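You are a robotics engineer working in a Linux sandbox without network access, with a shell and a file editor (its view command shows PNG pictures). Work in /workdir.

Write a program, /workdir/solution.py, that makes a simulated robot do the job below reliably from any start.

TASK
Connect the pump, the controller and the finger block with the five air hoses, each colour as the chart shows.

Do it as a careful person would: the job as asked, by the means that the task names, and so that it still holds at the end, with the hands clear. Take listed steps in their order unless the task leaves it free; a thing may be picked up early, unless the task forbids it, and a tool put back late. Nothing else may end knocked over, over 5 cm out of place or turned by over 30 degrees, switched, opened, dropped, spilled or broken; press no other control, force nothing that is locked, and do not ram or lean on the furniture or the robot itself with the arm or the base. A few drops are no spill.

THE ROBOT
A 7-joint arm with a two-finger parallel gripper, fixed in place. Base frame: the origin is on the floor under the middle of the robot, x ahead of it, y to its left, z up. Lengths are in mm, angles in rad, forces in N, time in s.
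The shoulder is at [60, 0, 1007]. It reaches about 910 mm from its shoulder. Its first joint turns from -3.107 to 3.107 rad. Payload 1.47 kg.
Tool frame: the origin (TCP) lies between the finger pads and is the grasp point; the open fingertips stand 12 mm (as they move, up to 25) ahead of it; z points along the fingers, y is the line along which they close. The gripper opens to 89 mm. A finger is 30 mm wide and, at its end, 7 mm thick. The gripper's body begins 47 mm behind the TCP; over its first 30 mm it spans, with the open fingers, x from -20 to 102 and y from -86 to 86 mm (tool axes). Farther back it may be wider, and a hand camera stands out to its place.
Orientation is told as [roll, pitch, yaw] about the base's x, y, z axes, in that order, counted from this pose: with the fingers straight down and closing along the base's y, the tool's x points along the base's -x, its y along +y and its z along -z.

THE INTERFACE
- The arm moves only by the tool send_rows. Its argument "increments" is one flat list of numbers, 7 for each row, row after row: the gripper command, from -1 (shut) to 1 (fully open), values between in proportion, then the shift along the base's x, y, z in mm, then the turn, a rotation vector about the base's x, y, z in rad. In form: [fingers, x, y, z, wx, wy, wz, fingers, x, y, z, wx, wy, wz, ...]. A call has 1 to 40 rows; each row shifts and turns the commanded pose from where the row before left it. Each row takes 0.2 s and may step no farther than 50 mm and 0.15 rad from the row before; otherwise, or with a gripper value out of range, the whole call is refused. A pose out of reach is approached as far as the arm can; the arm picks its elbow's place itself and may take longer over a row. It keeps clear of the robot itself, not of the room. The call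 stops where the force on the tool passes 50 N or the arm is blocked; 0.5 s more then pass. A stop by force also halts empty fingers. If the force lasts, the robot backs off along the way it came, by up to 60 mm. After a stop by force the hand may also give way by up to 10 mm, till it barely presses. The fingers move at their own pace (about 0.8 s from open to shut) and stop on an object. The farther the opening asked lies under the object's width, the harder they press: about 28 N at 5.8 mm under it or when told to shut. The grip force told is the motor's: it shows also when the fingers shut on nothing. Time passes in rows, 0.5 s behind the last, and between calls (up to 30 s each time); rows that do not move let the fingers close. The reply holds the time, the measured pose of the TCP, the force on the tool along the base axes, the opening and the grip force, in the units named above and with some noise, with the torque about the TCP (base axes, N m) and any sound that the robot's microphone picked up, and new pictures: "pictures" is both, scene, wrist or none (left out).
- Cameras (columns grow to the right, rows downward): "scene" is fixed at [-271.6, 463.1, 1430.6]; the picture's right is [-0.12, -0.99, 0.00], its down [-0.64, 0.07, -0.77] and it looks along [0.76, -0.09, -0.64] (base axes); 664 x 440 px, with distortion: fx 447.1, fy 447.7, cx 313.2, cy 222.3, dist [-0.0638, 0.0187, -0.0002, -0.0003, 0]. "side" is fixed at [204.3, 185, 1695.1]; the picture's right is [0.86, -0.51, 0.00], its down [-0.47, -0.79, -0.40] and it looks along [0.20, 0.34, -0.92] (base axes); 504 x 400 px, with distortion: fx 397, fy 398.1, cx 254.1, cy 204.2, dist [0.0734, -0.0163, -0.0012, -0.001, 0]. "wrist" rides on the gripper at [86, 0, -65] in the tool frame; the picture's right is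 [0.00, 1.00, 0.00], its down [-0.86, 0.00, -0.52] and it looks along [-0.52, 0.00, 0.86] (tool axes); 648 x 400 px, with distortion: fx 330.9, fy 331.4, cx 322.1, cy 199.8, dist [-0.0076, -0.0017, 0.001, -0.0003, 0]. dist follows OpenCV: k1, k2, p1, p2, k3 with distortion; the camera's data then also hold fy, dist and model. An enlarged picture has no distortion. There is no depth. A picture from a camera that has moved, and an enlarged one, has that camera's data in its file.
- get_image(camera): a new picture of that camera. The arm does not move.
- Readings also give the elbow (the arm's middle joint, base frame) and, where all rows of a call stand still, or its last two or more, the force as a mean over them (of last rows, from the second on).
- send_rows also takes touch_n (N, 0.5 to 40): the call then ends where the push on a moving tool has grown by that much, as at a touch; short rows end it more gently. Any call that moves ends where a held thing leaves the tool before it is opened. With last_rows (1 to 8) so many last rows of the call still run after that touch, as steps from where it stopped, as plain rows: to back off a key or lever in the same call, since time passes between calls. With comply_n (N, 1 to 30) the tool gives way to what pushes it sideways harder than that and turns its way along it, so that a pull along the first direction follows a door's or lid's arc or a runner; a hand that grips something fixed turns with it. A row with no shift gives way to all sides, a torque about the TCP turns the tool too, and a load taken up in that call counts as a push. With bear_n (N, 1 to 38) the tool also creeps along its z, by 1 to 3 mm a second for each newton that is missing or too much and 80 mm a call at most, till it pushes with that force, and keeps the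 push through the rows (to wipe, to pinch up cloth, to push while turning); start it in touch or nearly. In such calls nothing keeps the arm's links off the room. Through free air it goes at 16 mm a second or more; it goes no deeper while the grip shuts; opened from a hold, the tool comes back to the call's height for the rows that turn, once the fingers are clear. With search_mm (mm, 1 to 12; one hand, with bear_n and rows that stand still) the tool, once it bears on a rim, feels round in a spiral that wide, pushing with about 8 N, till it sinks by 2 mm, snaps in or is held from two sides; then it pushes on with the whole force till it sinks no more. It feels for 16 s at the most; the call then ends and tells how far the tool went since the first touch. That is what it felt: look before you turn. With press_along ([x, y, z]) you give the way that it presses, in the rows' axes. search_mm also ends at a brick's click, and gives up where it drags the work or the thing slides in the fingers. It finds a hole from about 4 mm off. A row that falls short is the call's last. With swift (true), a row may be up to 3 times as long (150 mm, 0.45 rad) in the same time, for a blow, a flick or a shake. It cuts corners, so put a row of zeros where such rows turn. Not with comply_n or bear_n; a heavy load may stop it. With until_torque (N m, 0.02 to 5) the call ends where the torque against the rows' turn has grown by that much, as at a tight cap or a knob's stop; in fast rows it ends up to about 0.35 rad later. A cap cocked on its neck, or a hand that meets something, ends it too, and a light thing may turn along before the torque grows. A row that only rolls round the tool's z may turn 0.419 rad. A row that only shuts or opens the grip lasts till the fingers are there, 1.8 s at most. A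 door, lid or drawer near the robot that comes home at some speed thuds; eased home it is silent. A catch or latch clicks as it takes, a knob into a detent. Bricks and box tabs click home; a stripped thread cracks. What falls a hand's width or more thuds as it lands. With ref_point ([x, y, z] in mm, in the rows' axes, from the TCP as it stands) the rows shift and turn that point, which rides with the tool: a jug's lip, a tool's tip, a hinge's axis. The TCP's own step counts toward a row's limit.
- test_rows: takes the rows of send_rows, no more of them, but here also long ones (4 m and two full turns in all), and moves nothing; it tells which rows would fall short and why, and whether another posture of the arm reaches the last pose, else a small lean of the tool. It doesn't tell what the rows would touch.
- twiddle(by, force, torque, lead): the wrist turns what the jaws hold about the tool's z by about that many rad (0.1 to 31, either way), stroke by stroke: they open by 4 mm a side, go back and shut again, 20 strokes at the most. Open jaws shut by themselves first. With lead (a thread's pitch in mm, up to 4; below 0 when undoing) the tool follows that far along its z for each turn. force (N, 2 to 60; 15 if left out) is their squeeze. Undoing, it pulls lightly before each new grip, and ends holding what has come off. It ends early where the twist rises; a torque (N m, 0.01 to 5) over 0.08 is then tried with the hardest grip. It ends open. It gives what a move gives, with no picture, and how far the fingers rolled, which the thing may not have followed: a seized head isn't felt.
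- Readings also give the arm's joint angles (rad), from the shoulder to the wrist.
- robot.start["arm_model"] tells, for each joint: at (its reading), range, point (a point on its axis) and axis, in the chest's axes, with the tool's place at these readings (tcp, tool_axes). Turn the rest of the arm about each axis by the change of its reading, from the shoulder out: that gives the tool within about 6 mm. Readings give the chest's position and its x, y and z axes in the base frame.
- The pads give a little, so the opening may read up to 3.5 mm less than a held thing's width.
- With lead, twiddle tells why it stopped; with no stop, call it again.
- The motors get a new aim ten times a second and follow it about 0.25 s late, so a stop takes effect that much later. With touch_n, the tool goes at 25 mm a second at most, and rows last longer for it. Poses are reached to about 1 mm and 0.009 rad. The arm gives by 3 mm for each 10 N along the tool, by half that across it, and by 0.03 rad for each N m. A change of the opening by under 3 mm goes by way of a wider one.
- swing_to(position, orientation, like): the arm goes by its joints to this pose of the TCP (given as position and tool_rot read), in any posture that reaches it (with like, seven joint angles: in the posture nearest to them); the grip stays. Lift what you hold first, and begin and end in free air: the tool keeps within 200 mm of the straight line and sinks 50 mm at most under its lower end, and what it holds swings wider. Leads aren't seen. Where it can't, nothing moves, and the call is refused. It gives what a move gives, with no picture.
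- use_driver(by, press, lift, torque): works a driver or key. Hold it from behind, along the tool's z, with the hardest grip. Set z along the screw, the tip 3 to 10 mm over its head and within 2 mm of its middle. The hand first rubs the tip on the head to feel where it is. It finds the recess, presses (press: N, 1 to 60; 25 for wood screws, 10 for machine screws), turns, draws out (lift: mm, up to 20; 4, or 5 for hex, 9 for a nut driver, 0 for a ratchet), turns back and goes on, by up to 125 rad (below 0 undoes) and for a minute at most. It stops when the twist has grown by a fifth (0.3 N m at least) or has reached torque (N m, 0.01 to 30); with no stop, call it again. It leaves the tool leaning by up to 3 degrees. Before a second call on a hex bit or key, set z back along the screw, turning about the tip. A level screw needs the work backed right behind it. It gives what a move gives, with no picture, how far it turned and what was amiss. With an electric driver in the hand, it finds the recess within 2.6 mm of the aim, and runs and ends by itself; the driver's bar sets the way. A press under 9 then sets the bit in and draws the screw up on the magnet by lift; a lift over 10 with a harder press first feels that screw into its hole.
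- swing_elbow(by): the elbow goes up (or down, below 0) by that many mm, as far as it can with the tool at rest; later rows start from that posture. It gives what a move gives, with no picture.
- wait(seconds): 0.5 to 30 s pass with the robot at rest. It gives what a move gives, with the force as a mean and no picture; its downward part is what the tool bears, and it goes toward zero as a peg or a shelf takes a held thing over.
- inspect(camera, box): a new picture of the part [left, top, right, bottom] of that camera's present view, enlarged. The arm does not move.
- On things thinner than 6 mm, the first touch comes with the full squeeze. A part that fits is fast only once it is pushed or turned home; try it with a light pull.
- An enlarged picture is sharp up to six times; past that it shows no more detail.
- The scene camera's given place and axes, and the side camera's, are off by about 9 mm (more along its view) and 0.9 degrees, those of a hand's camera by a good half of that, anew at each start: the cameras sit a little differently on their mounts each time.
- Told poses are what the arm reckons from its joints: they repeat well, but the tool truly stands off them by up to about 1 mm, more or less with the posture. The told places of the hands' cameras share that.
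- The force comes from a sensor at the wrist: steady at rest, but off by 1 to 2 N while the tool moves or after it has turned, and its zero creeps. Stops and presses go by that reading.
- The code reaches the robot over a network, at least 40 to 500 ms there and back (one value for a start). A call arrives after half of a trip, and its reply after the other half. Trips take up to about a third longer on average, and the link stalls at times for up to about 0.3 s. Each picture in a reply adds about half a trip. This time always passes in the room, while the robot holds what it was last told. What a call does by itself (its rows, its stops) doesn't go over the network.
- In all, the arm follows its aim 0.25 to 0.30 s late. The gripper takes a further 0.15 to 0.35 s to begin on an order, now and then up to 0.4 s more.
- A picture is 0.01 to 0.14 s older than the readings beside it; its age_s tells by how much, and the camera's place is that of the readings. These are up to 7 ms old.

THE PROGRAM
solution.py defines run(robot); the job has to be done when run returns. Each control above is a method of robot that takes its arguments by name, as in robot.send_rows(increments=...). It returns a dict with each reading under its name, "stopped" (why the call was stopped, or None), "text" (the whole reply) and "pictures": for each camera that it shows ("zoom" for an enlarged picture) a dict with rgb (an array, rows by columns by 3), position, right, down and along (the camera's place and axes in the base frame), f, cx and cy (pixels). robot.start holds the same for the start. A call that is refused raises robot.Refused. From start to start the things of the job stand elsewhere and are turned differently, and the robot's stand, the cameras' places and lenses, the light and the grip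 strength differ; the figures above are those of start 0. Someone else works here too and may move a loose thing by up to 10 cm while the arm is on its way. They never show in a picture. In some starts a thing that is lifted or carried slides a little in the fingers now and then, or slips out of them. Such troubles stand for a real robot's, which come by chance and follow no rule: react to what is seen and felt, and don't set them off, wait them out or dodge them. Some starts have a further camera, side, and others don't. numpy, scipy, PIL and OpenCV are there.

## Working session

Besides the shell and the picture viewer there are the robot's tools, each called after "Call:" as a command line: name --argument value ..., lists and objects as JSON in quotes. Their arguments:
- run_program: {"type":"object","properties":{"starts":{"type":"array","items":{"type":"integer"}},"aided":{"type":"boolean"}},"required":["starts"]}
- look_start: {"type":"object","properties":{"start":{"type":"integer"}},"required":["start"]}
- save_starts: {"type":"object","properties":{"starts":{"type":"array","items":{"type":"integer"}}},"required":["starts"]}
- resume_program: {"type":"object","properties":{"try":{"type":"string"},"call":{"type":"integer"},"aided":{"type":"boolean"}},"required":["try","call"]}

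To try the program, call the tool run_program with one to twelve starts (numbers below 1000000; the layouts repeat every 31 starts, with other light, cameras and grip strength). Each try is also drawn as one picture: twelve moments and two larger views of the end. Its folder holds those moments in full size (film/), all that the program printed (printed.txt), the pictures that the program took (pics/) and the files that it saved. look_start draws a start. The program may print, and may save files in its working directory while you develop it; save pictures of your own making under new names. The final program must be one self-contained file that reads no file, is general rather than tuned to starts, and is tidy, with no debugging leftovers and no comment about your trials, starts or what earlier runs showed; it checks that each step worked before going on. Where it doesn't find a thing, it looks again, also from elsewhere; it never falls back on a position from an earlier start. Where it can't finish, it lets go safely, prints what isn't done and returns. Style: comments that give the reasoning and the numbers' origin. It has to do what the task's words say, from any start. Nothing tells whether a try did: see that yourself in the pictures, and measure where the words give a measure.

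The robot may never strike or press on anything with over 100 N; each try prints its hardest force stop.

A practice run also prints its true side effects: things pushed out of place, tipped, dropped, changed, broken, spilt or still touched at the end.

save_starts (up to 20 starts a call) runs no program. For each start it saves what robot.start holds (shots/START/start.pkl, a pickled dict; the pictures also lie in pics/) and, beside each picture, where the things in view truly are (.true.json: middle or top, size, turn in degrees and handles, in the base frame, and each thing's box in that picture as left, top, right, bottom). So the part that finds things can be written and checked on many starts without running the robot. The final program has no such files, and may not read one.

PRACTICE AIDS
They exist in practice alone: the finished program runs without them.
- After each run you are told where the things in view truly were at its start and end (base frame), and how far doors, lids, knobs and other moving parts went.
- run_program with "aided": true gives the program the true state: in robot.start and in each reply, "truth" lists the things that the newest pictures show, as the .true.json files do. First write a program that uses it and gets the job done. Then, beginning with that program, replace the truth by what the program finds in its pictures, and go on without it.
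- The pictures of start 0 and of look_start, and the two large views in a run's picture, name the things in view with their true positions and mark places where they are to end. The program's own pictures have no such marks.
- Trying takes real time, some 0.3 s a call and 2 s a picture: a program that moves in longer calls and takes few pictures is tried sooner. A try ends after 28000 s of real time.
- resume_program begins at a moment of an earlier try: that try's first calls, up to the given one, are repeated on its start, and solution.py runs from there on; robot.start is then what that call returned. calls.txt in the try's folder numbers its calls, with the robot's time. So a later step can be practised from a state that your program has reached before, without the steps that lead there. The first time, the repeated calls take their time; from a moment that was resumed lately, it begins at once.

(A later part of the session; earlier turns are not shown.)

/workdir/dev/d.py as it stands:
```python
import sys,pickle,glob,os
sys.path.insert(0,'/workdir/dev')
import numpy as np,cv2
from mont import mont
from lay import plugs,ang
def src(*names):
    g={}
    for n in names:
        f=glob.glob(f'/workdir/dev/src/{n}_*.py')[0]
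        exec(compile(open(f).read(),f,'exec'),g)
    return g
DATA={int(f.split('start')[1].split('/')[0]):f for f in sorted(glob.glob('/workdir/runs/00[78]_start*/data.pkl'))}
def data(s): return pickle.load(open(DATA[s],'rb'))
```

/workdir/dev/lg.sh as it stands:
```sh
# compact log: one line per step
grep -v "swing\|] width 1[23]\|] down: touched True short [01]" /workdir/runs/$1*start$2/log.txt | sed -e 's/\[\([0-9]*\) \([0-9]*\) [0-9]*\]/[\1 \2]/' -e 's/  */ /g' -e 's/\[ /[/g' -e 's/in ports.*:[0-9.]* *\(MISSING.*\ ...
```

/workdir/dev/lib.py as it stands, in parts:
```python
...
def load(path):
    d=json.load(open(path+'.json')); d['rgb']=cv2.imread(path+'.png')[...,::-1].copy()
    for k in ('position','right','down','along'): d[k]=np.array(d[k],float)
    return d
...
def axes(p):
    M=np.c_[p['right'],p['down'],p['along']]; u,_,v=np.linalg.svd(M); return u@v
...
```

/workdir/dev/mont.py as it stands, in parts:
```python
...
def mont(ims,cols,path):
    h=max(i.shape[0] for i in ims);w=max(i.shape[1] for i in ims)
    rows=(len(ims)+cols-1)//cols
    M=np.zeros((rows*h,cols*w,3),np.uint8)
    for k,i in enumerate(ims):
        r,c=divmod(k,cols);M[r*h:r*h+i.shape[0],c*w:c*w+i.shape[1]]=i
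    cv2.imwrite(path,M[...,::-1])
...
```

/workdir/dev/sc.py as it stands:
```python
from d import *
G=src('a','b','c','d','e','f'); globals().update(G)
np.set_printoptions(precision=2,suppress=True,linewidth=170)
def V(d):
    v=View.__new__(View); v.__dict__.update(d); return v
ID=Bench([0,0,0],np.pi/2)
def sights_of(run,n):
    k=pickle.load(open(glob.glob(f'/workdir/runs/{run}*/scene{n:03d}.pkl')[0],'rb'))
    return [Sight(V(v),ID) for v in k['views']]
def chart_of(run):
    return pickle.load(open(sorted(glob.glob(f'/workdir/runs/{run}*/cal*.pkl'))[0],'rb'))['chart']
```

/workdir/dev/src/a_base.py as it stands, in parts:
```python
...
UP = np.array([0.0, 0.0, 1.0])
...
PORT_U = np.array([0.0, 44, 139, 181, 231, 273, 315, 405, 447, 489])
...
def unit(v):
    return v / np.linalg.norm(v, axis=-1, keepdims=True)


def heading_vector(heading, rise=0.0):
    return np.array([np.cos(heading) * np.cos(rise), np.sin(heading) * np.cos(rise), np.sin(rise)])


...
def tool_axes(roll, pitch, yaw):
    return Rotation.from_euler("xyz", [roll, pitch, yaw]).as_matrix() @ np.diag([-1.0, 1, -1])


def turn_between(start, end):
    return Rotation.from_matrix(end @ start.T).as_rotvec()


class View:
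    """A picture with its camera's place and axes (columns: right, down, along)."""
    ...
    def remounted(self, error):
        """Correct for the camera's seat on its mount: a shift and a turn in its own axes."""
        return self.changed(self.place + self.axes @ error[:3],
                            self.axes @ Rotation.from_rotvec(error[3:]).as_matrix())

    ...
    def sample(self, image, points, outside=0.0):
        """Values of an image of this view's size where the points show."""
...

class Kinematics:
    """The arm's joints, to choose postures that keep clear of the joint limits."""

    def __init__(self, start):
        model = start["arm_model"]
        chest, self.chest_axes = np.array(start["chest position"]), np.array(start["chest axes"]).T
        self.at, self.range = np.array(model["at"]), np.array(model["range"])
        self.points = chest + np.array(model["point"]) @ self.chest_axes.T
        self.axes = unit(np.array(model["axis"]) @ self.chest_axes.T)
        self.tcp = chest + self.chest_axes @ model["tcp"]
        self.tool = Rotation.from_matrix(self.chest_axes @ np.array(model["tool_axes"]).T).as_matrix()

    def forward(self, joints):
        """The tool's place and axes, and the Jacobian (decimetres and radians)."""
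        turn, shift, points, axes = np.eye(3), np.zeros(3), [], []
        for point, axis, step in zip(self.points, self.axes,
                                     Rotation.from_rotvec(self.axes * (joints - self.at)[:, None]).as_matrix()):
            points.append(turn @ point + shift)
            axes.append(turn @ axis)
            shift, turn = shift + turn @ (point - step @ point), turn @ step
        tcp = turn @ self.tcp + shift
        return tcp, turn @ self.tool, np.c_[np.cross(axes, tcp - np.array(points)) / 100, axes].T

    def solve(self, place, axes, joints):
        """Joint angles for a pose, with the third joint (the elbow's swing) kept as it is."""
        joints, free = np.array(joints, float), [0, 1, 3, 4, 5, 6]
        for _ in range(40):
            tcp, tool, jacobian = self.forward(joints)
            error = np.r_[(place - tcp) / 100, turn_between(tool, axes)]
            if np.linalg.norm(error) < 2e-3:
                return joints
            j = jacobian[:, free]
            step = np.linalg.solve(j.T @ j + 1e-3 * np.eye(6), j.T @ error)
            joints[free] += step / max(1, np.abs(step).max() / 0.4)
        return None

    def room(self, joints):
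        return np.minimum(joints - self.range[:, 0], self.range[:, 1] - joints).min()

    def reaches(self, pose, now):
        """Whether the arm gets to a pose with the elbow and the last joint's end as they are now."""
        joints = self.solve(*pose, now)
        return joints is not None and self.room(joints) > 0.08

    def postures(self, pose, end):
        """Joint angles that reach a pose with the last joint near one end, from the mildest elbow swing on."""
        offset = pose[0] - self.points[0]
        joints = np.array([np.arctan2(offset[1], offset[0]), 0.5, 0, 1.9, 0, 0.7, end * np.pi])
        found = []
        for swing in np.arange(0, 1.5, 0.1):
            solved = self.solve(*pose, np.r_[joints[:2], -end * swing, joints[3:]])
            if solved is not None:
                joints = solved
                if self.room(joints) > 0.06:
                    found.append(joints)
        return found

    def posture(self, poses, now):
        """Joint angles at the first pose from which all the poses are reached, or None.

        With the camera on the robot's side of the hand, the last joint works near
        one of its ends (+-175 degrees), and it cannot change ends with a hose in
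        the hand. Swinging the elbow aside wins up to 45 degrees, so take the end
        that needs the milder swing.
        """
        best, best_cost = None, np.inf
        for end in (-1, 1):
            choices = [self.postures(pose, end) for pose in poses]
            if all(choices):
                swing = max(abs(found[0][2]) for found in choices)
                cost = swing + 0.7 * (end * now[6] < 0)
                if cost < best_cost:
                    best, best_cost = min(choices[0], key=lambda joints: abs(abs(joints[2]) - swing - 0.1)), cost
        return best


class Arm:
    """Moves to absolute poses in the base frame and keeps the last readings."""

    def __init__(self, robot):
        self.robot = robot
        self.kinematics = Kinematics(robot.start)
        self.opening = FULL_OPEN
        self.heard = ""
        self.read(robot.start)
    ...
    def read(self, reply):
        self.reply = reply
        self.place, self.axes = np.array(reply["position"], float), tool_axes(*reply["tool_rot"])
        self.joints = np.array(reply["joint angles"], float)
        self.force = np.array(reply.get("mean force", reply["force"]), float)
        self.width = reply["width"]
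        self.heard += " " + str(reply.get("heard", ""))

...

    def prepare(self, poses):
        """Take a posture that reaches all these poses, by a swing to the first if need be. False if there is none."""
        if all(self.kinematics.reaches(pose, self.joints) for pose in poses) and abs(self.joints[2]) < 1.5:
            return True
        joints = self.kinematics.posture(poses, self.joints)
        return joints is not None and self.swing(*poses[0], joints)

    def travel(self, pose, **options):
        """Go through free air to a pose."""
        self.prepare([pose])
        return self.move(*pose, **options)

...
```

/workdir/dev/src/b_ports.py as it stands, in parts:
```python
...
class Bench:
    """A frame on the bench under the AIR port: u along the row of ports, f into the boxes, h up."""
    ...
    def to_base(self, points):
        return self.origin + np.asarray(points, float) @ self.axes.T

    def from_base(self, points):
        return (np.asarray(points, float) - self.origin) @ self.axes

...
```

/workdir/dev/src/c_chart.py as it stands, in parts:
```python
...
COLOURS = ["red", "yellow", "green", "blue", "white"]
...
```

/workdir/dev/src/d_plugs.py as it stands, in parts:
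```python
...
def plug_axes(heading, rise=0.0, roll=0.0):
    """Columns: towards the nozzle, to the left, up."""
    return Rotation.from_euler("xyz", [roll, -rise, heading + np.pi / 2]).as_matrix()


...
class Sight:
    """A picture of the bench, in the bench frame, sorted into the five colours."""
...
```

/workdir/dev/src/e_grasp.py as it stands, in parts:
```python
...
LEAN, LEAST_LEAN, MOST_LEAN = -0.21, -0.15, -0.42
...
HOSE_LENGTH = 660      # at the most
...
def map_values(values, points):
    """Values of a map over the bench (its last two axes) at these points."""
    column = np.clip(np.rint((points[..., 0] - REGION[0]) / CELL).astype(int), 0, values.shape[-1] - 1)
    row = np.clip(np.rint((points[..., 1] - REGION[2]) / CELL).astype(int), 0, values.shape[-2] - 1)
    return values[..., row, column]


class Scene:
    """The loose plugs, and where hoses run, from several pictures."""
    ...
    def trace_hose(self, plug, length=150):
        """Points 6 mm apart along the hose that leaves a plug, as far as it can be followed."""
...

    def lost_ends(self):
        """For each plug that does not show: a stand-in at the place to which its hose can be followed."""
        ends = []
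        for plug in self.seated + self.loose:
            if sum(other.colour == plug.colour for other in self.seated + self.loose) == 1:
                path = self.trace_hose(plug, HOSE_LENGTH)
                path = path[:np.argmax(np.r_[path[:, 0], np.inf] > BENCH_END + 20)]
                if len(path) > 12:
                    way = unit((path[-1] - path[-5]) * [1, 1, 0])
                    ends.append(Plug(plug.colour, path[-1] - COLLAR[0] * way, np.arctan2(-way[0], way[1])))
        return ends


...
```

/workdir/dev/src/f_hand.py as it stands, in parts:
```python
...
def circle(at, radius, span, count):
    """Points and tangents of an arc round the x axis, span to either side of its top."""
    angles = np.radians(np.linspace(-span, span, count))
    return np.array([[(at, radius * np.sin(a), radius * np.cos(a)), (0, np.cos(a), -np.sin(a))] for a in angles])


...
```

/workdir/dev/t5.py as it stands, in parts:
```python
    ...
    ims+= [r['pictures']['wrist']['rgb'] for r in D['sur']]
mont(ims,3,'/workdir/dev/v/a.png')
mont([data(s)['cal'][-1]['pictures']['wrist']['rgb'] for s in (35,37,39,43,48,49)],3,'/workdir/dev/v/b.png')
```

```bash
cd /workdir/dev; cat > t20.py <<'E'
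from sc import *
def frames(K,j):
    turn,shift,P=np.eye(3),np.zeros(3),[]
    for p,a,s in zip(K.points,K.axes,Rotation.from_rotvec(K.axes*(j-K.at)[:,None]).as_matrix()):
        P.append(turn@p+shift); shift,turn=shift+turn@(p-s@p),turn@s
    return np.array(P)
def psi(K,j):
    P=frames(K,j); a=unit(P[4]-P[0]); e=P[3]-P[0]; up=unit(UP-a*a[2]); return np.arctan2(e@np.cross(a,up),e@up)
def solve7(K,pl,ax,j):
    j=j.copy()
    for _ in range(40):
        t,T,J=K.forward(j); e=np.r_[(pl-t)/100,turn_between(T,ax)]
        if np.linalg.norm(e)<2e-3: return j,J
        s=J.T@np.linalg.solve(J@J.T+1e-3*np.eye(6),e); j+=s/max(1,np.abs(s).max()/0.4)
    return None,None
def trace(K,pose,j0):
    j0,J=solve7(K,*pose,j0); out=[]
    if j0 is None: return out
    for sg in (1,-1):
        j=j0; n=sg*np.linalg.svd(J)[2][-1]; o=[]
        for _ in range(40):
            j,Jn=solve7(K,*pose,j+0.2*n)
            if j is None or abs(psi(K,j))>1.7: break
            m=np.linalg.svd(Jn)[2][-1]; n=m*np.sign(m@n); o.append(j)
        out=o[::-1]+[j0] if sg==1 else out+o
    return out
if __name__=='__main__':
  for s,run in ((83,'012_start83'),(66,'012_start66')):
    st=pickle.load(open(f'/workdir/shots/{s}/start.pkl','rb')); K=Kinematics(st)
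    c=pickle.load(open(sorted(glob.glob(f'/workdir/runs/{run}/cal*.pkl'))[0],'rb')); B=Bench(c['bench']['origin'],c['bench']['heading'])
    for p in ([250,-110,100],[250,-20,65],[0,-20,65],[489,-20,65]):
      pose=(B.to_base(p),B.axes@plug_axes(0)@tool_axes(0,LEAN,0)); o=pose[0]-K.points[0]
      for name,j in (('normal',[np.arctan2(o[1],o[0]),.5,0,1.9,0,.7,np.pi]),('flip',[np.arctan2(o[1],o[0]),.8,0,1.2,np.pi,-1.0,0])):
        T=trace(K,pose,np.array(j)); print(s,p,name,len(T))
        if s==83:
          for j in T[::5]: print('   psi %4.0f'%np.degrees(psi(K,j)),j,frames(K,j)[3][2].round())
E
python3 t20.py
```

```text
83 [250, -110, 100] normal 43
   psi   93 [ 1.5  -1.59 -1.36  2.51 -1.57  1.57  4.01] 1012.0
   psi   53 [ 1.38 -0.91 -1.45  2.53 -1.24  0.95  3.92] 1191.0
   psi   21 [ 1.2  -0.37 -1.34  2.6  -0.7   0.51  3.57] 1285.0
   psi    6 [ 0.71 -0.15 -0.81  2.64 -0.22  0.41  3.22] 1302.0
   psi    1 [ 0.05 -0.11 -0.12  2.64  0.01  0.4   3.06] 1304.0
   psi   -4 [-0.63 -0.12  0.58  2.64  0.2   0.4   2.92] 1303.0
   psi  -14 [-1.22 -0.26  1.21  2.61  0.55  0.46  2.66] 1295.0
   psi  -41 [-1.49 -0.71  1.45  2.55  1.12  0.8   2.28] 1233.0
   psi  -81 [-1.61 -1.38  1.39  2.51  1.49  1.4   2.13] 1072.0
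83 [250, -110, 100] flip 39
   psi   95 [-1.09  1.57  1.8   2.24  1.51 -1.66  1.14] 1017.0
   psi   55 [-1.15  0.93  1.55  2.21  1.9  -1.08  1.03] 1180.0
   psi   25 [-0.98  0.48  1.16  2.13  2.42 -0.72  0.63] 1258.0
   psi    9 [-0.54  0.3   0.57  2.08  2.87 -0.62  0.19] 1274.0
   psi   -2 [ 0.    0.26 -0.1   2.07  3.22 -0.61 -0.16] 1276.0
   psi  -13 [ 0.53  0.33 -0.77  2.09  3.59 -0.64 -0.52] 1272.0
   psi  -33 [ 0.91  0.59 -1.31  2.16  4.08 -0.82 -0.96] 1243.0
   psi  -68 [ 0.99  1.15 -1.63  2.23  4.54 -1.29 -1.26] 1130.0
83 [250, -20, 65] normal 39
   psi   94 [-1.39  1.61  1.67  2.21 -1.7   1.53  3.96] 1000.0
   psi   54 [-1.37  0.97  1.39  2.22 -1.32  0.94  3.93] 1165.0
   psi   23 [-1.1   0.48  1.02  2.28 -0.81  0.51  3.66] 1254.0
   psi    8 [-0.58  0.28  0.5   2.33 -0.3   0.37  3.3 ] 1276.0
   psi   -1 [ 0.05  0.24 -0.1   2.33  0.09  0.36  3.01] 1279.0
   psi  -12 [ 0.66  0.32 -0.69  2.31  0.51  0.41  2.71] 1272.0
   psi  -32 [ 1.11  0.62 -1.17  2.25  1.03  0.65  2.37] 1234.0
   psi  -69 [ 1.27  1.2  -1.5   2.21  1.48  1.17  2.2 ] 1111.0
83 [250, -20, 65] flip 34
   psi   92 [-0.89  1.54  1.67  1.83  1.46 -1.53  0.93] 1022.0
   psi   53 [-0.83  0.99  1.25  1.81  1.94 -1.03  0.85] 1154.0
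   psi   25 [-0.53  0.68  0.72  1.73  2.48 -0.75  0.48] 1209.0
   psi    4 [-0.16  0.59  0.14  1.68  3.03 -0.67  0.03] 1222.0
   psi  -14 [ 0.23  0.62 -0.44  1.7   3.58 -0.7  -0.43] 1218.0
   psi  -38 [ 0.58  0.81 -1.01  1.78  4.12 -0.88 -0.84] 1189.0
   psi  -73 [ 0.77  1.27 -1.48  1.83  4.63 -1.31 -1.06] 1089.0
83 [0, -20, 65] normal 36
   psi   90 [-0.73  1.53  1.64  2.02 -1.71  1.55  4.43] 1023.0
   psi   50 [-0.66  0.93  1.28  2.03 -1.28  1.    4.39] 1170.0
   psi   21 [-0.31  0.52  0.78  2.08 -0.8   0.62  4.15] 1243.0
   psi    4 [ 0.24  0.38  0.2   2.12 -0.34  0.48  3.85] 1260.0
   psi   -8 [ 0.83  0.4  -0.39  2.13  0.11  0.46  3.53] 1258.0
   psi  -25 [ 1.32  0.58 -0.89  2.09  0.66  0.56  3.15] 1233.0
   psi  -55 [ 1.61  1.01 -1.31  2.03  1.21  0.92  2.85] 1150.0
   psi  -95 [ 1.65  1.62 -1.66  2.02  1.65  1.47  2.78] 998.0
83 [0, -20, 65] flip 31
   psi   93 [-0.21  1.56  1.67  1.51  1.38 -1.61  1.28] 1016.0
   psi   54 [-0.14  1.09  1.15  1.5   1.91 -1.17  1.24] 1125.0
   psi   23 [ 0.16  0.82  0.57  1.42  2.47 -0.9   0.94] 1173.0
   psi   -2 [ 0.5   0.77 -0.04  1.38  3.05 -0.81  0.53] 1181.0
   psi  -26 [ 0.82  0.84 -0.63  1.4   3.64 -0.86  0.11] 1170.0
   psi  -56 [ 1.08  1.1  -1.19  1.48  4.24 -1.08 -0.25] 1123.0
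   psi  -95 [ 1.15  1.56 -1.7   1.51  4.78 -1.51 -0.37] 1017.0
83 [489, -20, 65] normal 35
   psi   92 [-1.68  1.57  1.63  1.93 -1.6   1.43  3.4 ] 1009.0
   psi   53 [-1.6   1.    1.26  1.95 -1.14  0.9   3.31] 1152.0
   psi   24 [-1.3   0.6   0.81  2.02 -0.57  0.58  2.99] 1228.0
   psi    7 [-0.8   0.44  0.29  2.04 -0.03  0.49  2.62] 1251.0
   psi   -7 [-0.23  0.44 -0.29  2.03  0.44  0.54  2.29] 1250.0
   psi  -27 [ 0.28  0.63 -0.87  1.98  0.91  0.73  2.  ] 1223.0
   psi  -60 [ 0.57  1.09 -1.36  1.94  1.39  1.16  1.82] 1132.0
83 [489, -20, 65] flip 30
   psi   93 [-1.15  1.53  1.68  1.36  1.54 -1.48  0.21] 1023.0
   psi   55 [-1.07  1.12  1.13  1.32  2.12 -1.09  0.07] 1113.0
   psi   24 [-0.82  0.91  0.54  1.25  2.73 -0.91 -0.28] 1152.0
   psi   -3 [-0.52  0.85 -0.06  1.23  3.35 -0.89 -0.67] 1160.0
   psi  -31 [-0.21  0.94 -0.68  1.29  3.94 -1.   -1.04] 1147.0
   psi  -65 [ 0.03  1.23 -1.27  1.35  4.52 -1.31 -1.28] 1089.0
66 [250, -110, 100] normal 43
66 [250, -110, 100] flip 35
66 [250, -20, 65] normal 35
66 [250, -20, 65] flip 30
66 [0, -20, 65] normal 33
66 [0, -20, 65] flip 0
66 [489, -20, 65] normal 33
66 [489, -20, 65] flip 27
```

```bash
cd /workdir/dev; cat > mos.py <<'E'
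from sc import *
def mosaic(S,k=1.0,h=3):
    u,f=np.meshgrid(np.arange(-120,600,1/k),np.arange(10,-380,-1/k)); P=np.dstack([u,f,np.full_like(u,h)])
    best=np.full(u.shape,-1e9); im=np.zeros(u.shape+(3,),np.uint8)
    for s in S:
        v=s.view; ok=v.sample(s.unhidden,P)>0.9; w=np.where(ok,-np.abs(u-v.place[0]),-1e9)
        g=v.rgb.astype(np.float32); g=np.clip(g/np.median(g.reshape(-1,3),0)*130,0,255).astype(np.uint8)
        m=w>best; im[m]=v.sample(g,P)[m]; best=np.maximum(best,w)
    for x in PORT_U: cv2.circle(im,(int((x+120)*k),int(10*k)),3,(255,0,255),-1)
    return im
if __name__=='__main__':
    run=sys.argv[1]; ns=[int(a) for a in sys.argv[2:]] or [int(f[-7:-4]) for f in sorted(glob.glob(f'/workdir/runs/{run}*/scene[0-9]*.pkl'))]
    ims=[]
    for n in ns:
        im=mosaic(sights_of(run,n),0.8); cv2.putText(im,str(n),(3,20),0,.6,(255,0,255),2); ims.append(im)
    mont(ims,3,'/workdir/dev/v/a.png')
E
python3 mos.py 012_start83 17 36 63 103 123 144 161 178 222
```

```text
(no output)
```

View /workdir/dev/v/a.png

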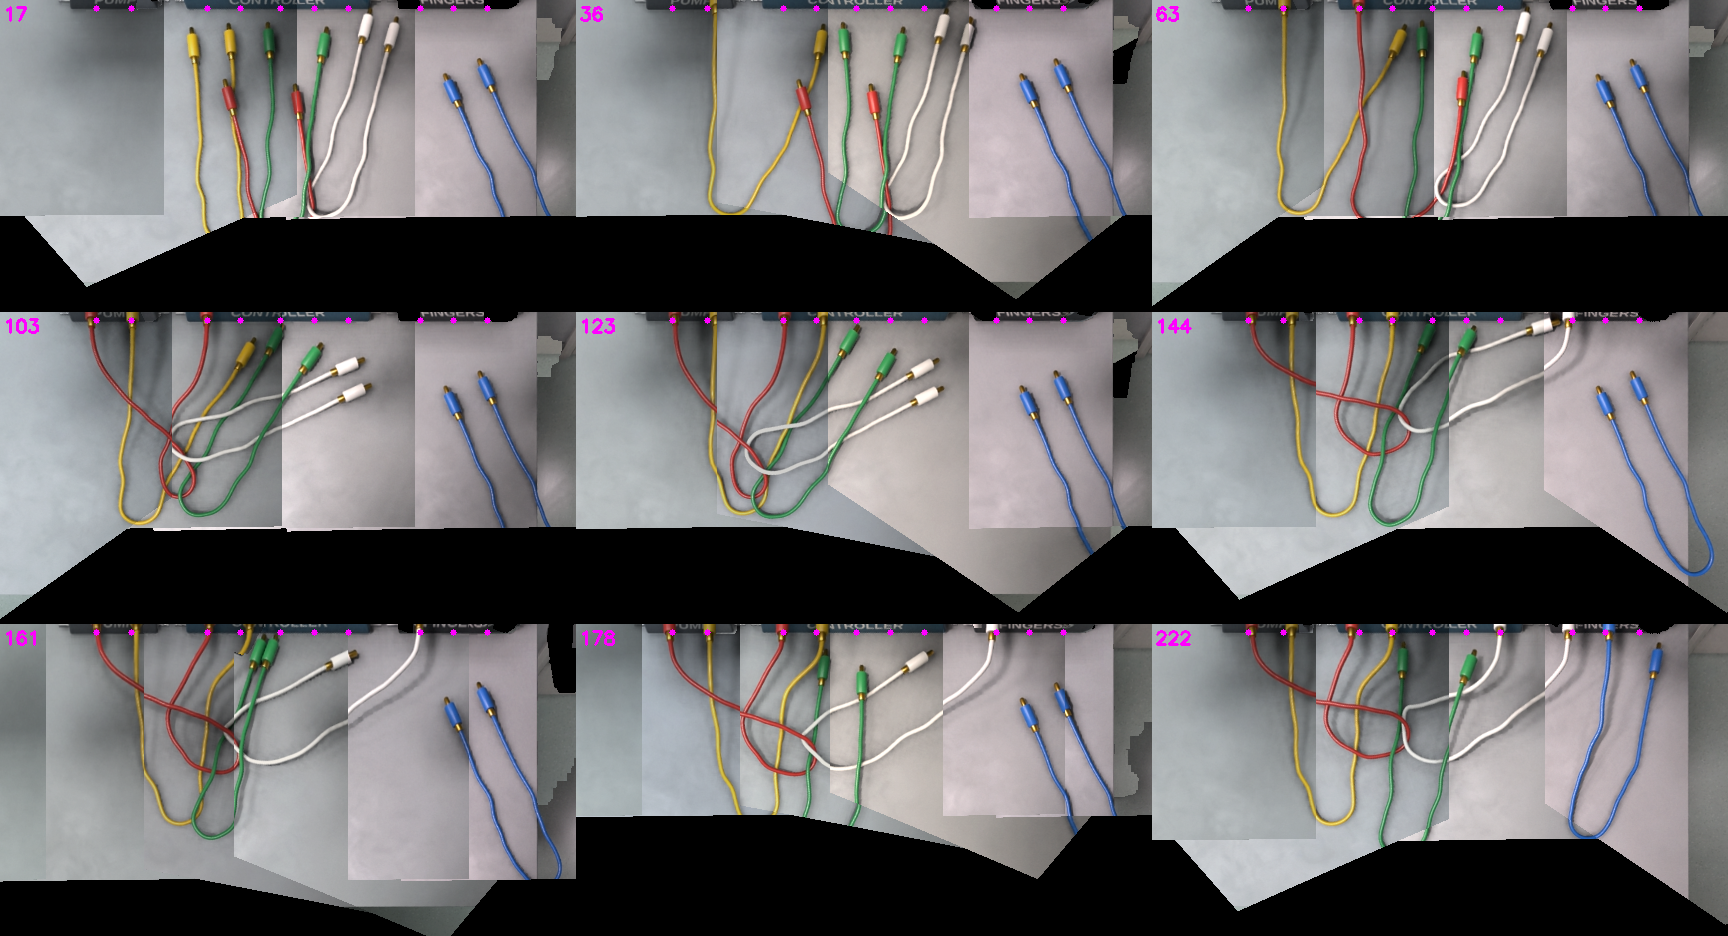

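```bash
cd /workdir; python3 - <<'E'
import re,ast
t=0
for l in open('runs/012_start83/replies.txt').readlines()[102:125]:
    n,name,rows=l.split()[:3]
    v=ast.literal_eval(l[l.index('} [')+2:])
    print(n,name,rows,l[l.index('{'):l.index('}')+1][:60],v[0] and round(v[0]-t,1),v[1] and [round(x) for x in v[1]]); t=v[0] or t
E
grep -a "==" runs/012_start83/log.txt | cut -c1-40 | head -12; tail -3 runs/012_start66/log.txt; sh dev/lg.sh 012 66 170 | cut -c1-170; grep -n "^40[0-9] \|^41[0-2] " runs/012_start83/replies.txt | cut -c1-260
```

```text
103 send_rows 5 {'pictures': 'wrist'} 276.3 [442, -268, 949]
104 swing_to 0 {'position': [519.5135203974921, 42.82966735347074, 940.4062 10.6 [520, 43, 941]
105 send_rows 5 {'pictures': 'wrist'} 1.7 [520, 43, 840]
106 send_rows 13 {'pictures': 'none', 'touch_n': 8} 3.4 [520, 43, 778]
107 send_rows 12 {'pictures': 'none', 'touch_n': 3} 2.8 [520, 43, 768]
108 send_rows 1 {'pictures': 'none'} 0.9 [520, 43, 769]
109 send_rows 3 {'pictures': 'none'} 1.6 [520, 43, 769]
110 send_rows 14 {'pictures': 'none'} 3.5 [518, 41, 806]
111 inspect 0 {'camera': 'wrist', 'box': [195, 241, 397, 366]} None None
112 send_rows 3 {'pictures': 'none'} 2.1 [535, 41, 808]
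113 send_rows 11 {'pictures': 'none', 'touch_n': 5} 2.8 [543, 42, 808]
114 send_rows 9 {'pictures': 'none', 'touch_n': 13} 2.5 [551, 42, 806]
115 send_rows 10 {'pictures': 'none'} 2.7 [551, 42, 807]
116 send_rows 1 {'pictures': 'none'} 0.9 [551, 42, 807]
117 send_rows 2 {'pictures': 'none'} 1.4 [551, 42, 807]
118 send_rows 3 {'pictures': 'none'} 1.3 [551, 42, 866]
119 send_rows 7 {'pictures': 'wrist'} 2.1 [442, 233, 950]
120 send_rows 5 {'pictures': 'wrist'} 1.7 [444, 71, 950]
121 send_rows 5 {'pictures': 'wrist'} 1.8 [449, -83, 951]
122 swing_to 0 {'position': [442.9173730701748, -267.2302276766391, 949.624 7.1 [443, -268, 949]
123 send_rows 2 {'pictures': 'wrist'} 1.0 [443, -267, 950]
124 swing_to 0 {'position': [474.11253941697936, -83.4719819372666, 940.406 10.6 [474, -84, 941]
125 send_rows 5 {'pictures': 'wrist'} 1.7 [474, -83, 841]
[17 53 54] == yellow 122 -> VAC
[36 100 118] == red 163 -> P
[36 100 120] == park red 163 -> [140. -9
[45 126 153] == red 162 -> P
[63 174 213] == red 268 -> AIR
[63 174 215] == park red 268 -> [ 365. -
[73 203 246] == red 268 -> AIR
[73 203 249] == park red 268 -> [ 365. -
[82 230 278] == red 267 -> AIR
[103 276 344] == yellow 186 -> V
[123 328 412] == white 317 -> A
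[144 390 515] == drag white by [-100.   
[367 917 1093] pull 4.8 N, back 0.1
[374 927 1107] in ports AIR:11.5 VAC:10.0 P:12.5 V:11.0 1:11.0 2:12.5 3:11.5 A:11.5 B:12.0 C:13.0 
[376 929 1108] end

[16 48] r169,-125,-20°:inf r147,-120,-26°:inf g216,-53,-18°:0.10 g259,-67,-18°:0.11 b442,-41,13°:inf b461,-48,-16°:inf w332,-51,45°:0.51 w311,-65,42°:0.60 y76,-114,-3°:0.
[16 48] == drag red by [-21. -21. 0.] at [129. -156. 2.] cost 0.22 | width 4.3
[33 90] r126,-139,-27°:0.10 r163,-138,-22°:0.15 g216,-52,-18°:0.13 g260,-67,-18°:0.10 b442,-41,13°:inf b461,-48,-17°:inf w333,-51,44°:0.51 w311,-65,42°:0.58 y76,-114,-3°:
[33 90] == drag blue by [-30. 1. 0.] at [449. -87. 6.] cost 1.18 | down: touched True short 4.4 bite 5.0 [0.5 0.4 4.4]
[45 125] r162,-139,-22°:0.11 r125,-140,-27°:0.11 g216,-53,-18°:0.10 g259,-67,-18°:0.11 b442,-41,12°:inf b460,-48,-15°:inf w332,-52,45°:0.53 w311,-65,43°:0.58 y76,-114,-3°
[45 125] == drag blue by [-26. -30. 0.] at [440. -126. 2.] cost 1.01 | width 4.3
[63 175] r162,-139,-21°:0.11 r125,-140,-27°:0.11 g216,-53,-18°:0.10 g259,-67,-18°:0.13 b421,-74,-6°:inf b441,-58,4°:inf w329,-55,30°:inf w312,-66,27°:inf y76,-114,-3°:0.1
[63 175] == drag white by [28. 10. 0.] at [350. -90. 6.] cost 0.24 | width 4.3
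[81 224] r126,-139,-27°:0.10 r163,-138,-22°:0.15 g216,-53,-18°:0.11 g259,-67,-18°:0.13 b441,-58,5°:inf b421,-74,-7°:inf w358,-45,30°:0.11 w312,-65,26°:0.10 y76,-114,-3°:0
[81 224] == drag blue by [21. -21. 0.] at [446. -110. 2.] cost 0.51 | width 4.3
[99 273] r162,-139,-22°:0.15 r125,-140,-27°:0.10 g215,-53,-18°:0.10 g259,-67,-18°:0.11 b461,-79,7°:0.16 b420,-74,-7°:0.11 w358,-45,31°:0.13 w312,-65,27°:0.11 y76,-114,-3°
[99 273] == white 312 -> 3 | hov 0.60 0.31 | held [-0.27 0.31 -0.46] [0. 0.001 -0.003] 0.83 0.90 | touch [0.2 4.5 0. ] [-0.1 -0.8 -0.2] | push 10.5 [snap] False | pull 4.
[120 328] r125,-140,-27°:0.10 r162,-139,-22°:0.11 g216,-53,-18°:0.10 g259,-67,-18°:0.10 b461,-79,6°:0.16 b420,-75,-4°:0.11 w362,-25,3°:0.11 y34,-109,-5°:0.11 y76,-114,-3°
[120 328] == park blue 420 -> [440. -125. 6.] -0.0 | hov 0.68 0.67
[137 378] r125,-139,-27°:0.11 r162,-138,-22°:0.15 g215,-52,-18°:0.13 g259,-67,-18°:0.14 b441,-124,-4°:0.60 b465,-115,2°:inf w361,-24,3°:0.11 y76,-114,-3°:0.14 y34,-109,-5
[137 378] == blue 441 -> B | hov 0.65 0.68 | held [-0.84 0.49 -0.13] [-0. -0.002 0.011] 0.78 0.79 | touch [0.1 3.7 -0.2] [0.1 -0.9 -0.4] | push 5.7 [] True | push 9.9 [sn
[160 435] r125,-140,-27°:0.11 r162,-139,-21°:0.11 g216,-53,-18°:0.11 g259,-67,-18°:0.10 b493,-34,-5°:0.11 w362,-25,3°:0.11 y35,-109,-5°:0.11 y76,-115,-3°:0.10
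[160 435] == white 362 -> A | hov 0.63 0.32 | held [0.58 0.08 -0.25] [-0. 0. -0.001] 0.85 0.91 | touch [-0.3 3.8 -0.6] [0.2 -0.2 -0.4] | push 8.0 [] True | push 10.7 [sna
[183 492] r162,-139,-22°:0.15 r125,-140,-27°:0.10 g216,-53,-18°:0.11 g259,-67,-18°:0.11 b493,-33,-5°:0.10 y76,-114,-3°:0.11 y34,-109,-5°:0.10
[183 492] == park green 259 -> [350. -67. 6.] -0.0 | hov 0.56 0.64
[199 531] r126,-139,-27°:0.13 r163,-138,-22°:0.13 g352,-65,-6°:0.11 g212,-49,17°:0.11 b493,-33,-5°:0.43 y76,-114,-3°:0.10 y34,-109,-5°:0.11
[199 531] == green 212 -> 2 | hov 0.51 0.62 | held [0.48 0.68 0.03] [0. -0.01 0.009] 0.81 0.93 | touch [-0.4 4.8 -0.3] [1.1 -3.7 1.1] | push 11.6 [snap] False | pull 3.2 
[220 578] r126,-140,-27°:0.11 r162,-139,-22°:0.11 g362,-54,-9°:0.10 b493,-33,-5°:0.10 y76,-115,-3°:0.10 y35,-109,-5°:0.10
[220 578] == blue 493 -> 1 | hov 0.63 0.65 | held [-0.28 0.23 -0.56] [-0. -0.001 -0.001] 0.79 0.94 | touch [-0.1 4.3 0. ] [0.3 -1. 0. ] | push 10.8 [snap] False | pull 2.
[239 621] r126,-140,-27°:0.13 r162,-139,-22°:0.11 g363,-52,-12°:0.10 y76,-115,-3°:0.13 y35,-109,-4°:0.11
[239 621] == green 363 -> C | hov 0.61 0.63 | held [0.86 0.43 -0.43] [-0. -0.005 0.001] 0.77 0.91 | touch [-0.1 3.3 0.1] [-0.9 -4.2 1.4] | push 11.1 [snap] False | pull 4
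[258 661] r125,-140,-27°:0.10 r162,-139,-22°:0.11 y76,-115,-3°:0.10 y34,-109,-5°:0.10
[258 661] == red 162 -> AIR | hov 0.71 0.66 | held [0.93 0.32 -0.15] [0. -0.003 0.003] 0.82 0.85 | touch [-0. 5.1 -0.8] [1.1 -3.7 1. ] | push 11.6 [snap] False | pull 1.2
[279 715] r128,-79,-58°:0.10 y38,-90,-27°:0.10 y76,-94,-33°:1.09
[279 715] == yellow 38 -> V | hov 0.77 0.87 | held [0.55 0.45 0.05] [-0. -0.002 0.007] 0.87 0.92 | touch [0.1 4.6 0.2] [-0.6 -0.4 -0.3] | push 10.9 [snap] False | pull 4.
[300 762] r146,-16,-47°:inf y84,-24,24°:0.10
[300 762] == drag red by [35. -20. 0.] at [86. -89. 6.] cost 0.69 | width 4.0
[317 802] r159,-18,-38°:inf y84,-21,28°:0.24
[317 802] == drag red by [-9. -29. 0.] at [131. -55. 6.] cost 0.40 | width 4.0
[335 845] r149,-51,-44°:0.10 y85,-22,30°:0.22
[335 845] == red 149 -> P | hov 0.50 0.62 | held [1.24 0.26 -0.39] [-0. 0.046 -0.004] 0.85 0.92 | touch [0.3 4.6 -0.6] [1.6 -2.8 0.7] | push 9.6 [] True | push 11.6 [snap
[355 891] y85,-21,30°:0.28
[355 891] == yellow 85 -> VAC | hov 0.82 0.90 | held [0.88 0.57 -0.22] [-0. 0.002 0.004] 0.86 0.90 | touch [-0.2 5.1 -0.4] [-0.5 -0.6 0.1] | push 11.1 [snap] False | pull
400:400 send_rows 2 {'pictures': 'wrist'} [1060.9, [472.4, 317.9, 949.6], [-0.002, 0.199, 0.0], [0.1, 0.6, -0.5], 88.5, [0.51, 0.316, 0.113, 1.667, 0.082, 1.326, -2.546], None, None]
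401:401 swing_to 0 {'position': [431.5142101168278, 61.43515342817713, 940.4062299457325], 'orientation': [-1.1102230246251565e-16, -0.20999999999999974, 1.3394411461999804], 'like': [0.16692855512791047, -0.33072421603080654, -0.1, 2.4775100566430686, 0.20827
402:402 send_rows 5 {'pictures': 'wrist'} [1069.6, [431.0, 61.1, 840.5], [-0.003, -0.21, 1.344], [0.1, 0.3, 0.0], 33.9, [0.166, -0.129, -0.077, 2.613, 0.33, 0.616, 1.621], None, None]
403:403 send_rows 13 {'pictures': 'none', 'touch_n': 8} [1073.0, [431.5, 61.4, 778.1], [-0.003, -0.21, 1.344], [0.0, 0.1, 0.2], 33.9, [0.187, 0.065, -0.061, 2.628, 0.506, 0.421, 1.463], None, None]
404:404 send_rows 12 {'pictures': 'none', 'touch_n': 3} [1076.0, [432.1, 61.1, 767.5], [-0.003, -0.21, 1.342], [-0.1, -0.1, 0.5], 33.9, [0.185, 0.103, -0.052, 2.623, 0.55, 0.391, 1.426], None, "stopped in row 12: the force on the tool changed by as much as was
405:405 send_rows 1 {'pictures': 'none'} [1076.9, [430.9, 61.6, 768.6], [-0.003, -0.21, 1.344], [-0.2, 0.0, -0.1], 33.9, [0.187, 0.098, -0.052, 2.627, 0.546, 0.393, 1.429], None, None]
406:406 send_rows 3 {'pictures': 'none'} [1078.4, [434.4, 59.4, 775.3], [-0.018, -0.214, 1.344], [-1.3, -0.9, 3.3], 4.5, [0.183, 0.077, -0.058, 2.628, 0.538, 0.396, 1.433], None, 'stopped in row 1: the force on the tool passed its limit at 50 N (the readings a
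407:407 send_rows 2 {'pictures': 'none'} [1080.1, [434.2, 59.5, 775.2], [-0.016, -0.213, 1.344], [-0.3, -0.2, -0.1], 33.9, [0.183, 0.079, -0.058, 2.628, 0.534, 0.398, 1.436], None, None]
408:408 send_rows 5 {'pictures': 'none'} [1081.8, [434.5, 59.5, 863.4], [-0.017, -0.213, 1.342], [-0.1, 0.0, -0.1], 33.9, [0.148, -0.187, -0.072, 2.594, 0.298, 0.674, 1.651], None, None]
409:409 swing_to 0 {'position': [442.63530150476447, 367.76970967424904, 949.6249041972358], 'orientation': [-2.710505431213761e-20, 0.20000000000000018, 0.00044420720423096695], 'like': [0.6247938959884817, 0.33860516854371936, 0.1, 1.6358623528233358, 0.1015
410:410 send_rows 2 {'pictures': 'wrist'} [1089.1, [442.5, 367.9, 950.1], [0.0, 0.201, -0.002], [-0.2, 0.1, 0.0], 88.8, [0.56, 0.34, 0.178, 1.637, 0.077, 1.318, -2.433], None, None]
411:411 send_rows 4 {'pictures': 'wrist'} [1090.9, [442.5, 235.8, 950.0], [0.0, 0.199, -0.002], [-0.3, 0.2, -0.2], 88.8, [0.4, 0.086, 0.108, 1.965, 0.093, 1.267, -2.667], None, None]
412:412 send_rows 4 {'pictures': 'wrist'} [1092.5, [442.2, 103.2, 949.9], [0.002, 0.199, -0.002], [-0.2, 0.1, -0.1], 88.8, [0.257, -0.073, -0.019, 2.145, 0.049, 1.264, -2.922], None, None]
```

```bash
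cd /workdir/dev; cp -r src src_v1; python3 - <<'E'
import re
p='src/a_base.py'; s=open(p).read()
a=s.index('class Kinematics:'); b=s.index('class Arm:')
s=s[:a]+'''class Kinematics:
    """The arm's joints, to choose postures that keep clear of the joint limits.

    With the camera on the robot's side of the hand, one wrist joint works near an end of its range
    (+-175 degrees), and it cannot change ends with a hose in the hand. That is the last joint if the
    wrist is bent the usual way; then the hand can hardly turn. If the wrist is flipped over it is the
    fifth, which a small swing of the elbow relieves, but the reach is 150 mm shorter.
    A family of postures is given by that joint's index and its end.
    """

    FAMILIES = ((4, 1), (4, -1), (6, 1), (6, -1))

    def __init__(self, start):
        model = start["arm_model"]
        chest, chest_axes = np.array(start["chest position"]), np.array(start["chest axes"]).T
        self.at, self.range = np.array(model["at"]), np.array(model["range"])
        self.points = chest + np.array(model["point"]) @ chest_axes.T
        self.shoulder = self.points[0]
        self.axes = unit(np.array(model["axis"]) @ chest_axes.T)
        self.tcp = chest + chest_axes @ model["tcp"]
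        self.tool = Rotation.from_matrix(chest_axes @ np.array(model["tool_axes"]).T).as_matrix()

    def forward(self, joints):
        """The tool's place and axes, the Jacobian (decimetres and radians), and the elbow's place."""
        turn, shift, points, axes = np.eye(3), np.zeros(3), [], []
        steps = Rotation.from_rotvec(self.axes * (joints - self.at)[:, None]).as_matrix()
        for point, axis, step in zip(self.points, self.axes, steps):
            points.append(turn @ point + shift)
            axes.append(turn @ axis)
            shift, turn = shift + turn @ (point - step @ point), turn @ step
        tcp = turn @ self.tcp + shift
        return tcp, turn @ self.tool, np.c_[np.cross(axes, tcp - np.array(points)) / 100, axes].T, points[3]

    def solve(self, place, axes, joints):
        """The joint angles next to these that reach a pose, or None."""
        for _ in range(30):
            tcp, tool, jacobian, _ = self.forward(joints)
            error = np.r_[(place - tcp) / 100, turn_between(tool, axes)]
            if np.linalg.norm(error) < 2e-3:
                return joints
            step = jacobian.T @ np.linalg.solve(jacobian @ jacobian.T + 1e-3 * np.eye(6), error)
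            joints = joints + step / max(1, np.abs(step).max() / 0.4)
        return None

    @staticmethod
    def family(joints):
        joint = 4 if joints[5] < 0 else 6
        return joint, np.sign(joints[joint])

    def posture(self, pose, family):
        """The joint angles of a family that reach a pose with the mildest swing of the elbow, or None."""
        joint, end = family
        azimuth = np.arctan2(*(pose[0] - self.shoulder)[1::-1])
        joints = np.array([azimuth, 0.8, 0, 1.2, 0, -1.0, 0] if joint == 4 else [azimuth, 0.5, 0, 1.9, 0, 0.7, 0])
        joints[joint] = end * np.pi
        for _ in range(25):
            joints = self.solve(*pose, joints)
            if joints is None or joints[3] < 0.8 or self.family(joints) != family:    # a stretched arm is no use
                return None
            _, _, jacobian, elbow = self.forward(joints)
            if abs((elbow - self.shoulder) @ heading_vector(azimuth + np.pi / 2)) > 210:    # about 45 degrees
                return None
            if np.minimum(joints - self.range[:, 0], self.range[:, 1] - joints).min() > 0.15:
                return joints
            swing = np.linalg.svd(jacobian)[2][-1]    # the motion that leaves the tool where it is
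            joints = joints - 0.2 * end * np.sign(swing[joint]) * swing
        return None

    def best_family(self, poses, now):
        """A family that reaches all the poses, the present one if it does, or None."""
        for family in sorted(self.FAMILIES, key=lambda family: family != self.family(now)):
            if all(self.posture(pose, family) is not None for pose in poses):
                return family
        return None


'''+s[b:]
a=s.index('    def prepare(self, poses):'); b=s.index('    def travel(')
s=s[:a]+'''    def prepare(self, poses):
        """Take a posture that reaches all these poses, by a swing to the first if need be. False if there is none."""
        family = self.kinematics.best_family(poses, self.joints)
        # Close to the robot the first and third joints can wind up against each other.
        if family == self.kinematics.family(self.joints) and abs(self.joints[2]) < 1.9:
            return True
        return family is not None and self.swing(*poses[0], self.kinematics.posture(poses[0], family))

'''+s[b:]
open(p,'w').write(s)
E
cat > t19.py <<'E'
from sc import *
import time
for s,run in ((83,'012_start83'),(66,'012_start66')):
    st=pickle.load(open(f'/workdir/shots/{s}/start.pkl','rb')); K=Kinematics(st)
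    c=pickle.load(open(sorted(glob.glob(f'/workdir/runs/{run}/cal*.pkl'))[0],'rb')); B=Bench(c['bench']['origin'],c['bench']['heading'])
    print(s,'shoulder in bench',B.from_base(K.points[0]).round()); n=0; t0=time.time()
    for f,h in ((-15,62),(-30,200),(-110,25),(-110,200),(-190,100)):
        row=[]
        for u in (0,140,300,489):
            s_=''
            for fam in K.FAMILIES:
                ok=[hd for hd in range(-150,151,15) if K.posture((B.to_base([u,f,h]),B.axes@plug_axes(np.radians(hd))@tool_axes(0,LEAN,0)),fam) is not None]; n+=21
                s_+=' %4d:%-3d%s'%(min(ok),max(ok),' ' if len(ok)==(max(ok)-min(ok))//15+1 else '*') if ok else '     --   '
            row.append(s_)
        print('%4d %3d'%(f,h),'|'.join(row))
    print((time.time()-t0)/n)
E
python3 t19.py
python3 - <<'E'
import sys; sys.path.insert(0,'/workdir/dev')
from sc import *
for s in DATA:
    D=data(s); K=Kinematics(D['start']); B=Bench(D['origin'],D['heading']); print(s,B.from_base(K.shoulder).round(),end='; ')
E
```

```text
83 shoulder in bench [ 223. -515.  266.]
 -15  62   -75:120   -75:120     0:150  -150:45  | -135:150  -150:150   -15:150  -150:30  | -150:150  -150:135   -30:150  -150:15  | -105:45   -105:45    -45:150  -150:-15 
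 -30 200   -60:105   -60:105    15:150  -150:45  | -105:135  -105:135     0:150  -150:30  | -135:105  -135:105   -15:150  -150:0   |  -90:30    -90:30    -45:150  -150:-15 
-110  25  -120:150  -150:150     0:150  -150:45  | -135:150  -150:150   -15:150  -150:30  | -150:150  -150:135   -30:150  -150:15  | -150:135  -150:150*  -60:135  -150:150*
-110 200  -120:150  -120:150    15:150  -150:45  | -135:150  -150:150     0:150  -150:30  | -150:150  -150:135   -30:150  -150:0   | -150:90   -150:90    -45:135  -150:150*
-190 100  -150:150* -135:150  -150:150* -135:45  | -135:150  -150:150     0:150  -150:30  | -150:150  -150:135   -30:150  -150:0   | -150:135  -150:150*  -60:135  -150:150*
0.0032768889552070983
66 shoulder in bench [ 264. -584.  267.]
 -15  62      --        --      15:150  -150:45  |  -45:60    -45:60      0:150  -150:30  |  -75:60    -75:60    -15:150  -150:15  |     --        --     -30:150  -150:0   
 -30 200      --        --      15:150  -150:45  |  -30:45    -30:45      0:150  -150:30  |  -60:60    -60:60    -15:150  -150:15  |     --        --     -30:150  -150:-15 
-110  25   -75:135   -75:135    15:150  -150:45  | -135:150  -150:150     0:150  -150:30  | -150:150  -150:135   -30:150  -150:15  | -150:105  -150:105   -45:150  -150:0   
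-110 200   -45:105   -45:105    15:150  -150:45  | -105:135  -105:135     0:150  -150:30  | -135:135  -135:135   -15:150  -150:15  | -120:75   -120:75    -45:150  -150:-15 
-190 100  -150:150* -135:150  -150:150* -135:45  | -120:150  -150:150     0:150  -150:30  | -150:150  -150:135   -15:150  -150:15  | -150:150  -150:120   -45:150  -150:-15 
0.003618545475460234
35 [ 266. -582.  268.]; 52 [ 222. -514.  268.]; 37 [ 264. -582.  267.]; 39 [ 214. -582.  268.]; 43 [ 264. -582.  267.]; 48 [ 315. -583.  267.]; 49 [ 264. -582.  268.]; 53 [ 221. -516.  267.]; 57 [ 314. -682.  267.]; 58 [ 165. -633.  267.]; 59 [ 264. -634.  267.]; 60 [ 315. -582.  267.]; 
```

```bash
cd /workdir/dev; python3 - <<'E'
p='src/e_grasp.py'; s=open(p).read()
s=s.replace('''    def lost_ends(self):''','''    def lying_over(self, plug):
        """The colours of the hoses that lie over a plug's half of its own: they hide it where they cross."""
        path = self.trace_hose(plug, HOSE_LENGTH // 2)
        shown = map_values(self.hoses.max(1), np.linspace(path[:-1], path[1:], 4).reshape(-1, 3)) > 0.6
        return set(np.flatnonzero((shown & ~shown[plug.colour]).sum(1) > 2))

    def lost_ends(self):''')
open(p,'w').write(s)
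p='src/a_base.py'; s=open(p).read()
s=s.replace("joints[3] < 0.8 or","joints[3] < 0.9 or")
open(p,'w').write(s)
E
cat > t21.py <<'E'
from mos import *
ims=[]
for s in (52,37,39,53,57,43):
    D=data(s); B=Bench(D['origin'],D['heading']); print(D.keys()) if s==52 else 0
    S=[Sight(V(v) if isinstance(v,dict) else v,B) for v in D['views']] if 'views' in D else None
    break
E
python3 t21.py; head -20 t9.py
```

```text
dict_keys(['cal', 'sur', 'fing', 'start', 'origin', 'heading', 'mount'])
from d import *
import time
G=src('a','b','c','d'); globals().update(G)
np.set_printoptions(precision=1,suppress=True,linewidth=170)
E=[]
for s in (map(int,sys.argv[1:]) if sys.argv[1:] else DATA):
    D=data(s);B=Bench(D['origin'],D['heading']);t0=time.time()
    S=[Sight(View(r['pictures']['wrist']).remounted(D['mount']),B) for r in D['sur']]
    T=plugs(s%31); known=[]; txt=''
    for c in (0,2,3,4,1):
        F=find_plugs(S,c,3,known,(-130,600,-260,0)); known+=F[:2]
        txt+=' |'+COLOURS[c][0]
        for k,p in enumerate(F):
            if k==2: txt+=' X%.2f'%p.score; continue
            tt=min([t for t in T if t['name'][0]==COLOURS[c][0]],key=lambda t:np.linalg.norm(B.from_base(t['centre'])-p.middle))
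            d=p.middle-B.from_base(tt['centre']); e=np.r_[d@p.axis,d@np.cross(p.axis,UP),d[2],np.degrees(wrap(p.heading+B.heading-ang(tt))),np.degrees(p.rise)-(90-tt['tilt'])]
            E.append(np.r_[c,e]); txt+=' %.2f'%p.score
            if np.abs(e/[2,2,2.5,4,6]).max()>1: txt+=str(e)
    print(s,txt,round(time.time()-t0,1))
E=np.array(E)
```

```bash
cd /workdir/dev; cat > t21.py <<'E'
from mos import *
ims=[]
for s in map(int,sys.argv[1:]):
    D=data(s); B=Bench(D['origin'],D['heading'])
    S=[Sight(View(r['pictures']['wrist']).remounted(D['mount']),B) for r in D['sur']]
    sc=Scene(S,chart_of('010'),[]); print(s,[(COLOURS[p.colour][0],round(p.middle[0]),''.join(COLOURS[c][0] for c in sc.lying_over(p))) for p in sc.loose])
    im=mosaic(S,1.1)[:330,130:]; cv2.putText(im,str(s),(3,20),0,.6,(255,0,255),2); ims.append(im)
mont(ims,3,'v/a.png')
E
python3 t21.py 52 37 39 53 57 43
```

```text
52 [('r', 252, ''), ('r', 167, ''), ('g', 285, ''), ('g', 216, ''), ('b', 445, ''), ('b', 487, ''), ('w', 336, 'r'), ('w', 369, ''), ('y', 168, ''), ('y', 123, '')]
37 [('r', 112, ''), ('r', 157, ''), ('g', 209, ''), ('g', 164, ''), ('b', 424, ''), ('b', 469, ''), ('w', 371, ''), ('w', 326, ''), ('y', -25, ''), ('y', 21, '')]
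39 [('r', 133, ''), ('r', 97, ''), ('g', 223, ''), ('g', 271, ''), ('b', 494, ''), ('b', 449, ''), ('w', 282, ''), ('w', 233, 'g'), ('y', -24, ''), ('y', 21, '')]
53 [('r', 126, ''), ('r', 167, ''), ('g', 195, ''), ('g', 152, ''), ('b', 453, ''), ('b', 407, ''), ('w', 352, 'g'), ('w', 308, 'g'), ('y', 1, ''), ('y', 46, '')]
57 [('r', 164, ''), ('r', 123, ''), ('g', 212, ''), ('g', 236, ''), ('b', 489, ''), ('b', 443, ''), ('w', 395, ''), ('w', 349, ''), ('y', 51, 'r'), ('y', 109, 'g')]
43 [('r', 163, ''), ('r', 118, ''), ('g', 243, ''), ('g', 197, ''), ('b', 480, 'w'), ('b', 456, 'w'), ('w', 278, ''), ('w', 327, 'b'), ('y', 33, ''), ('y', 72, '')]
```

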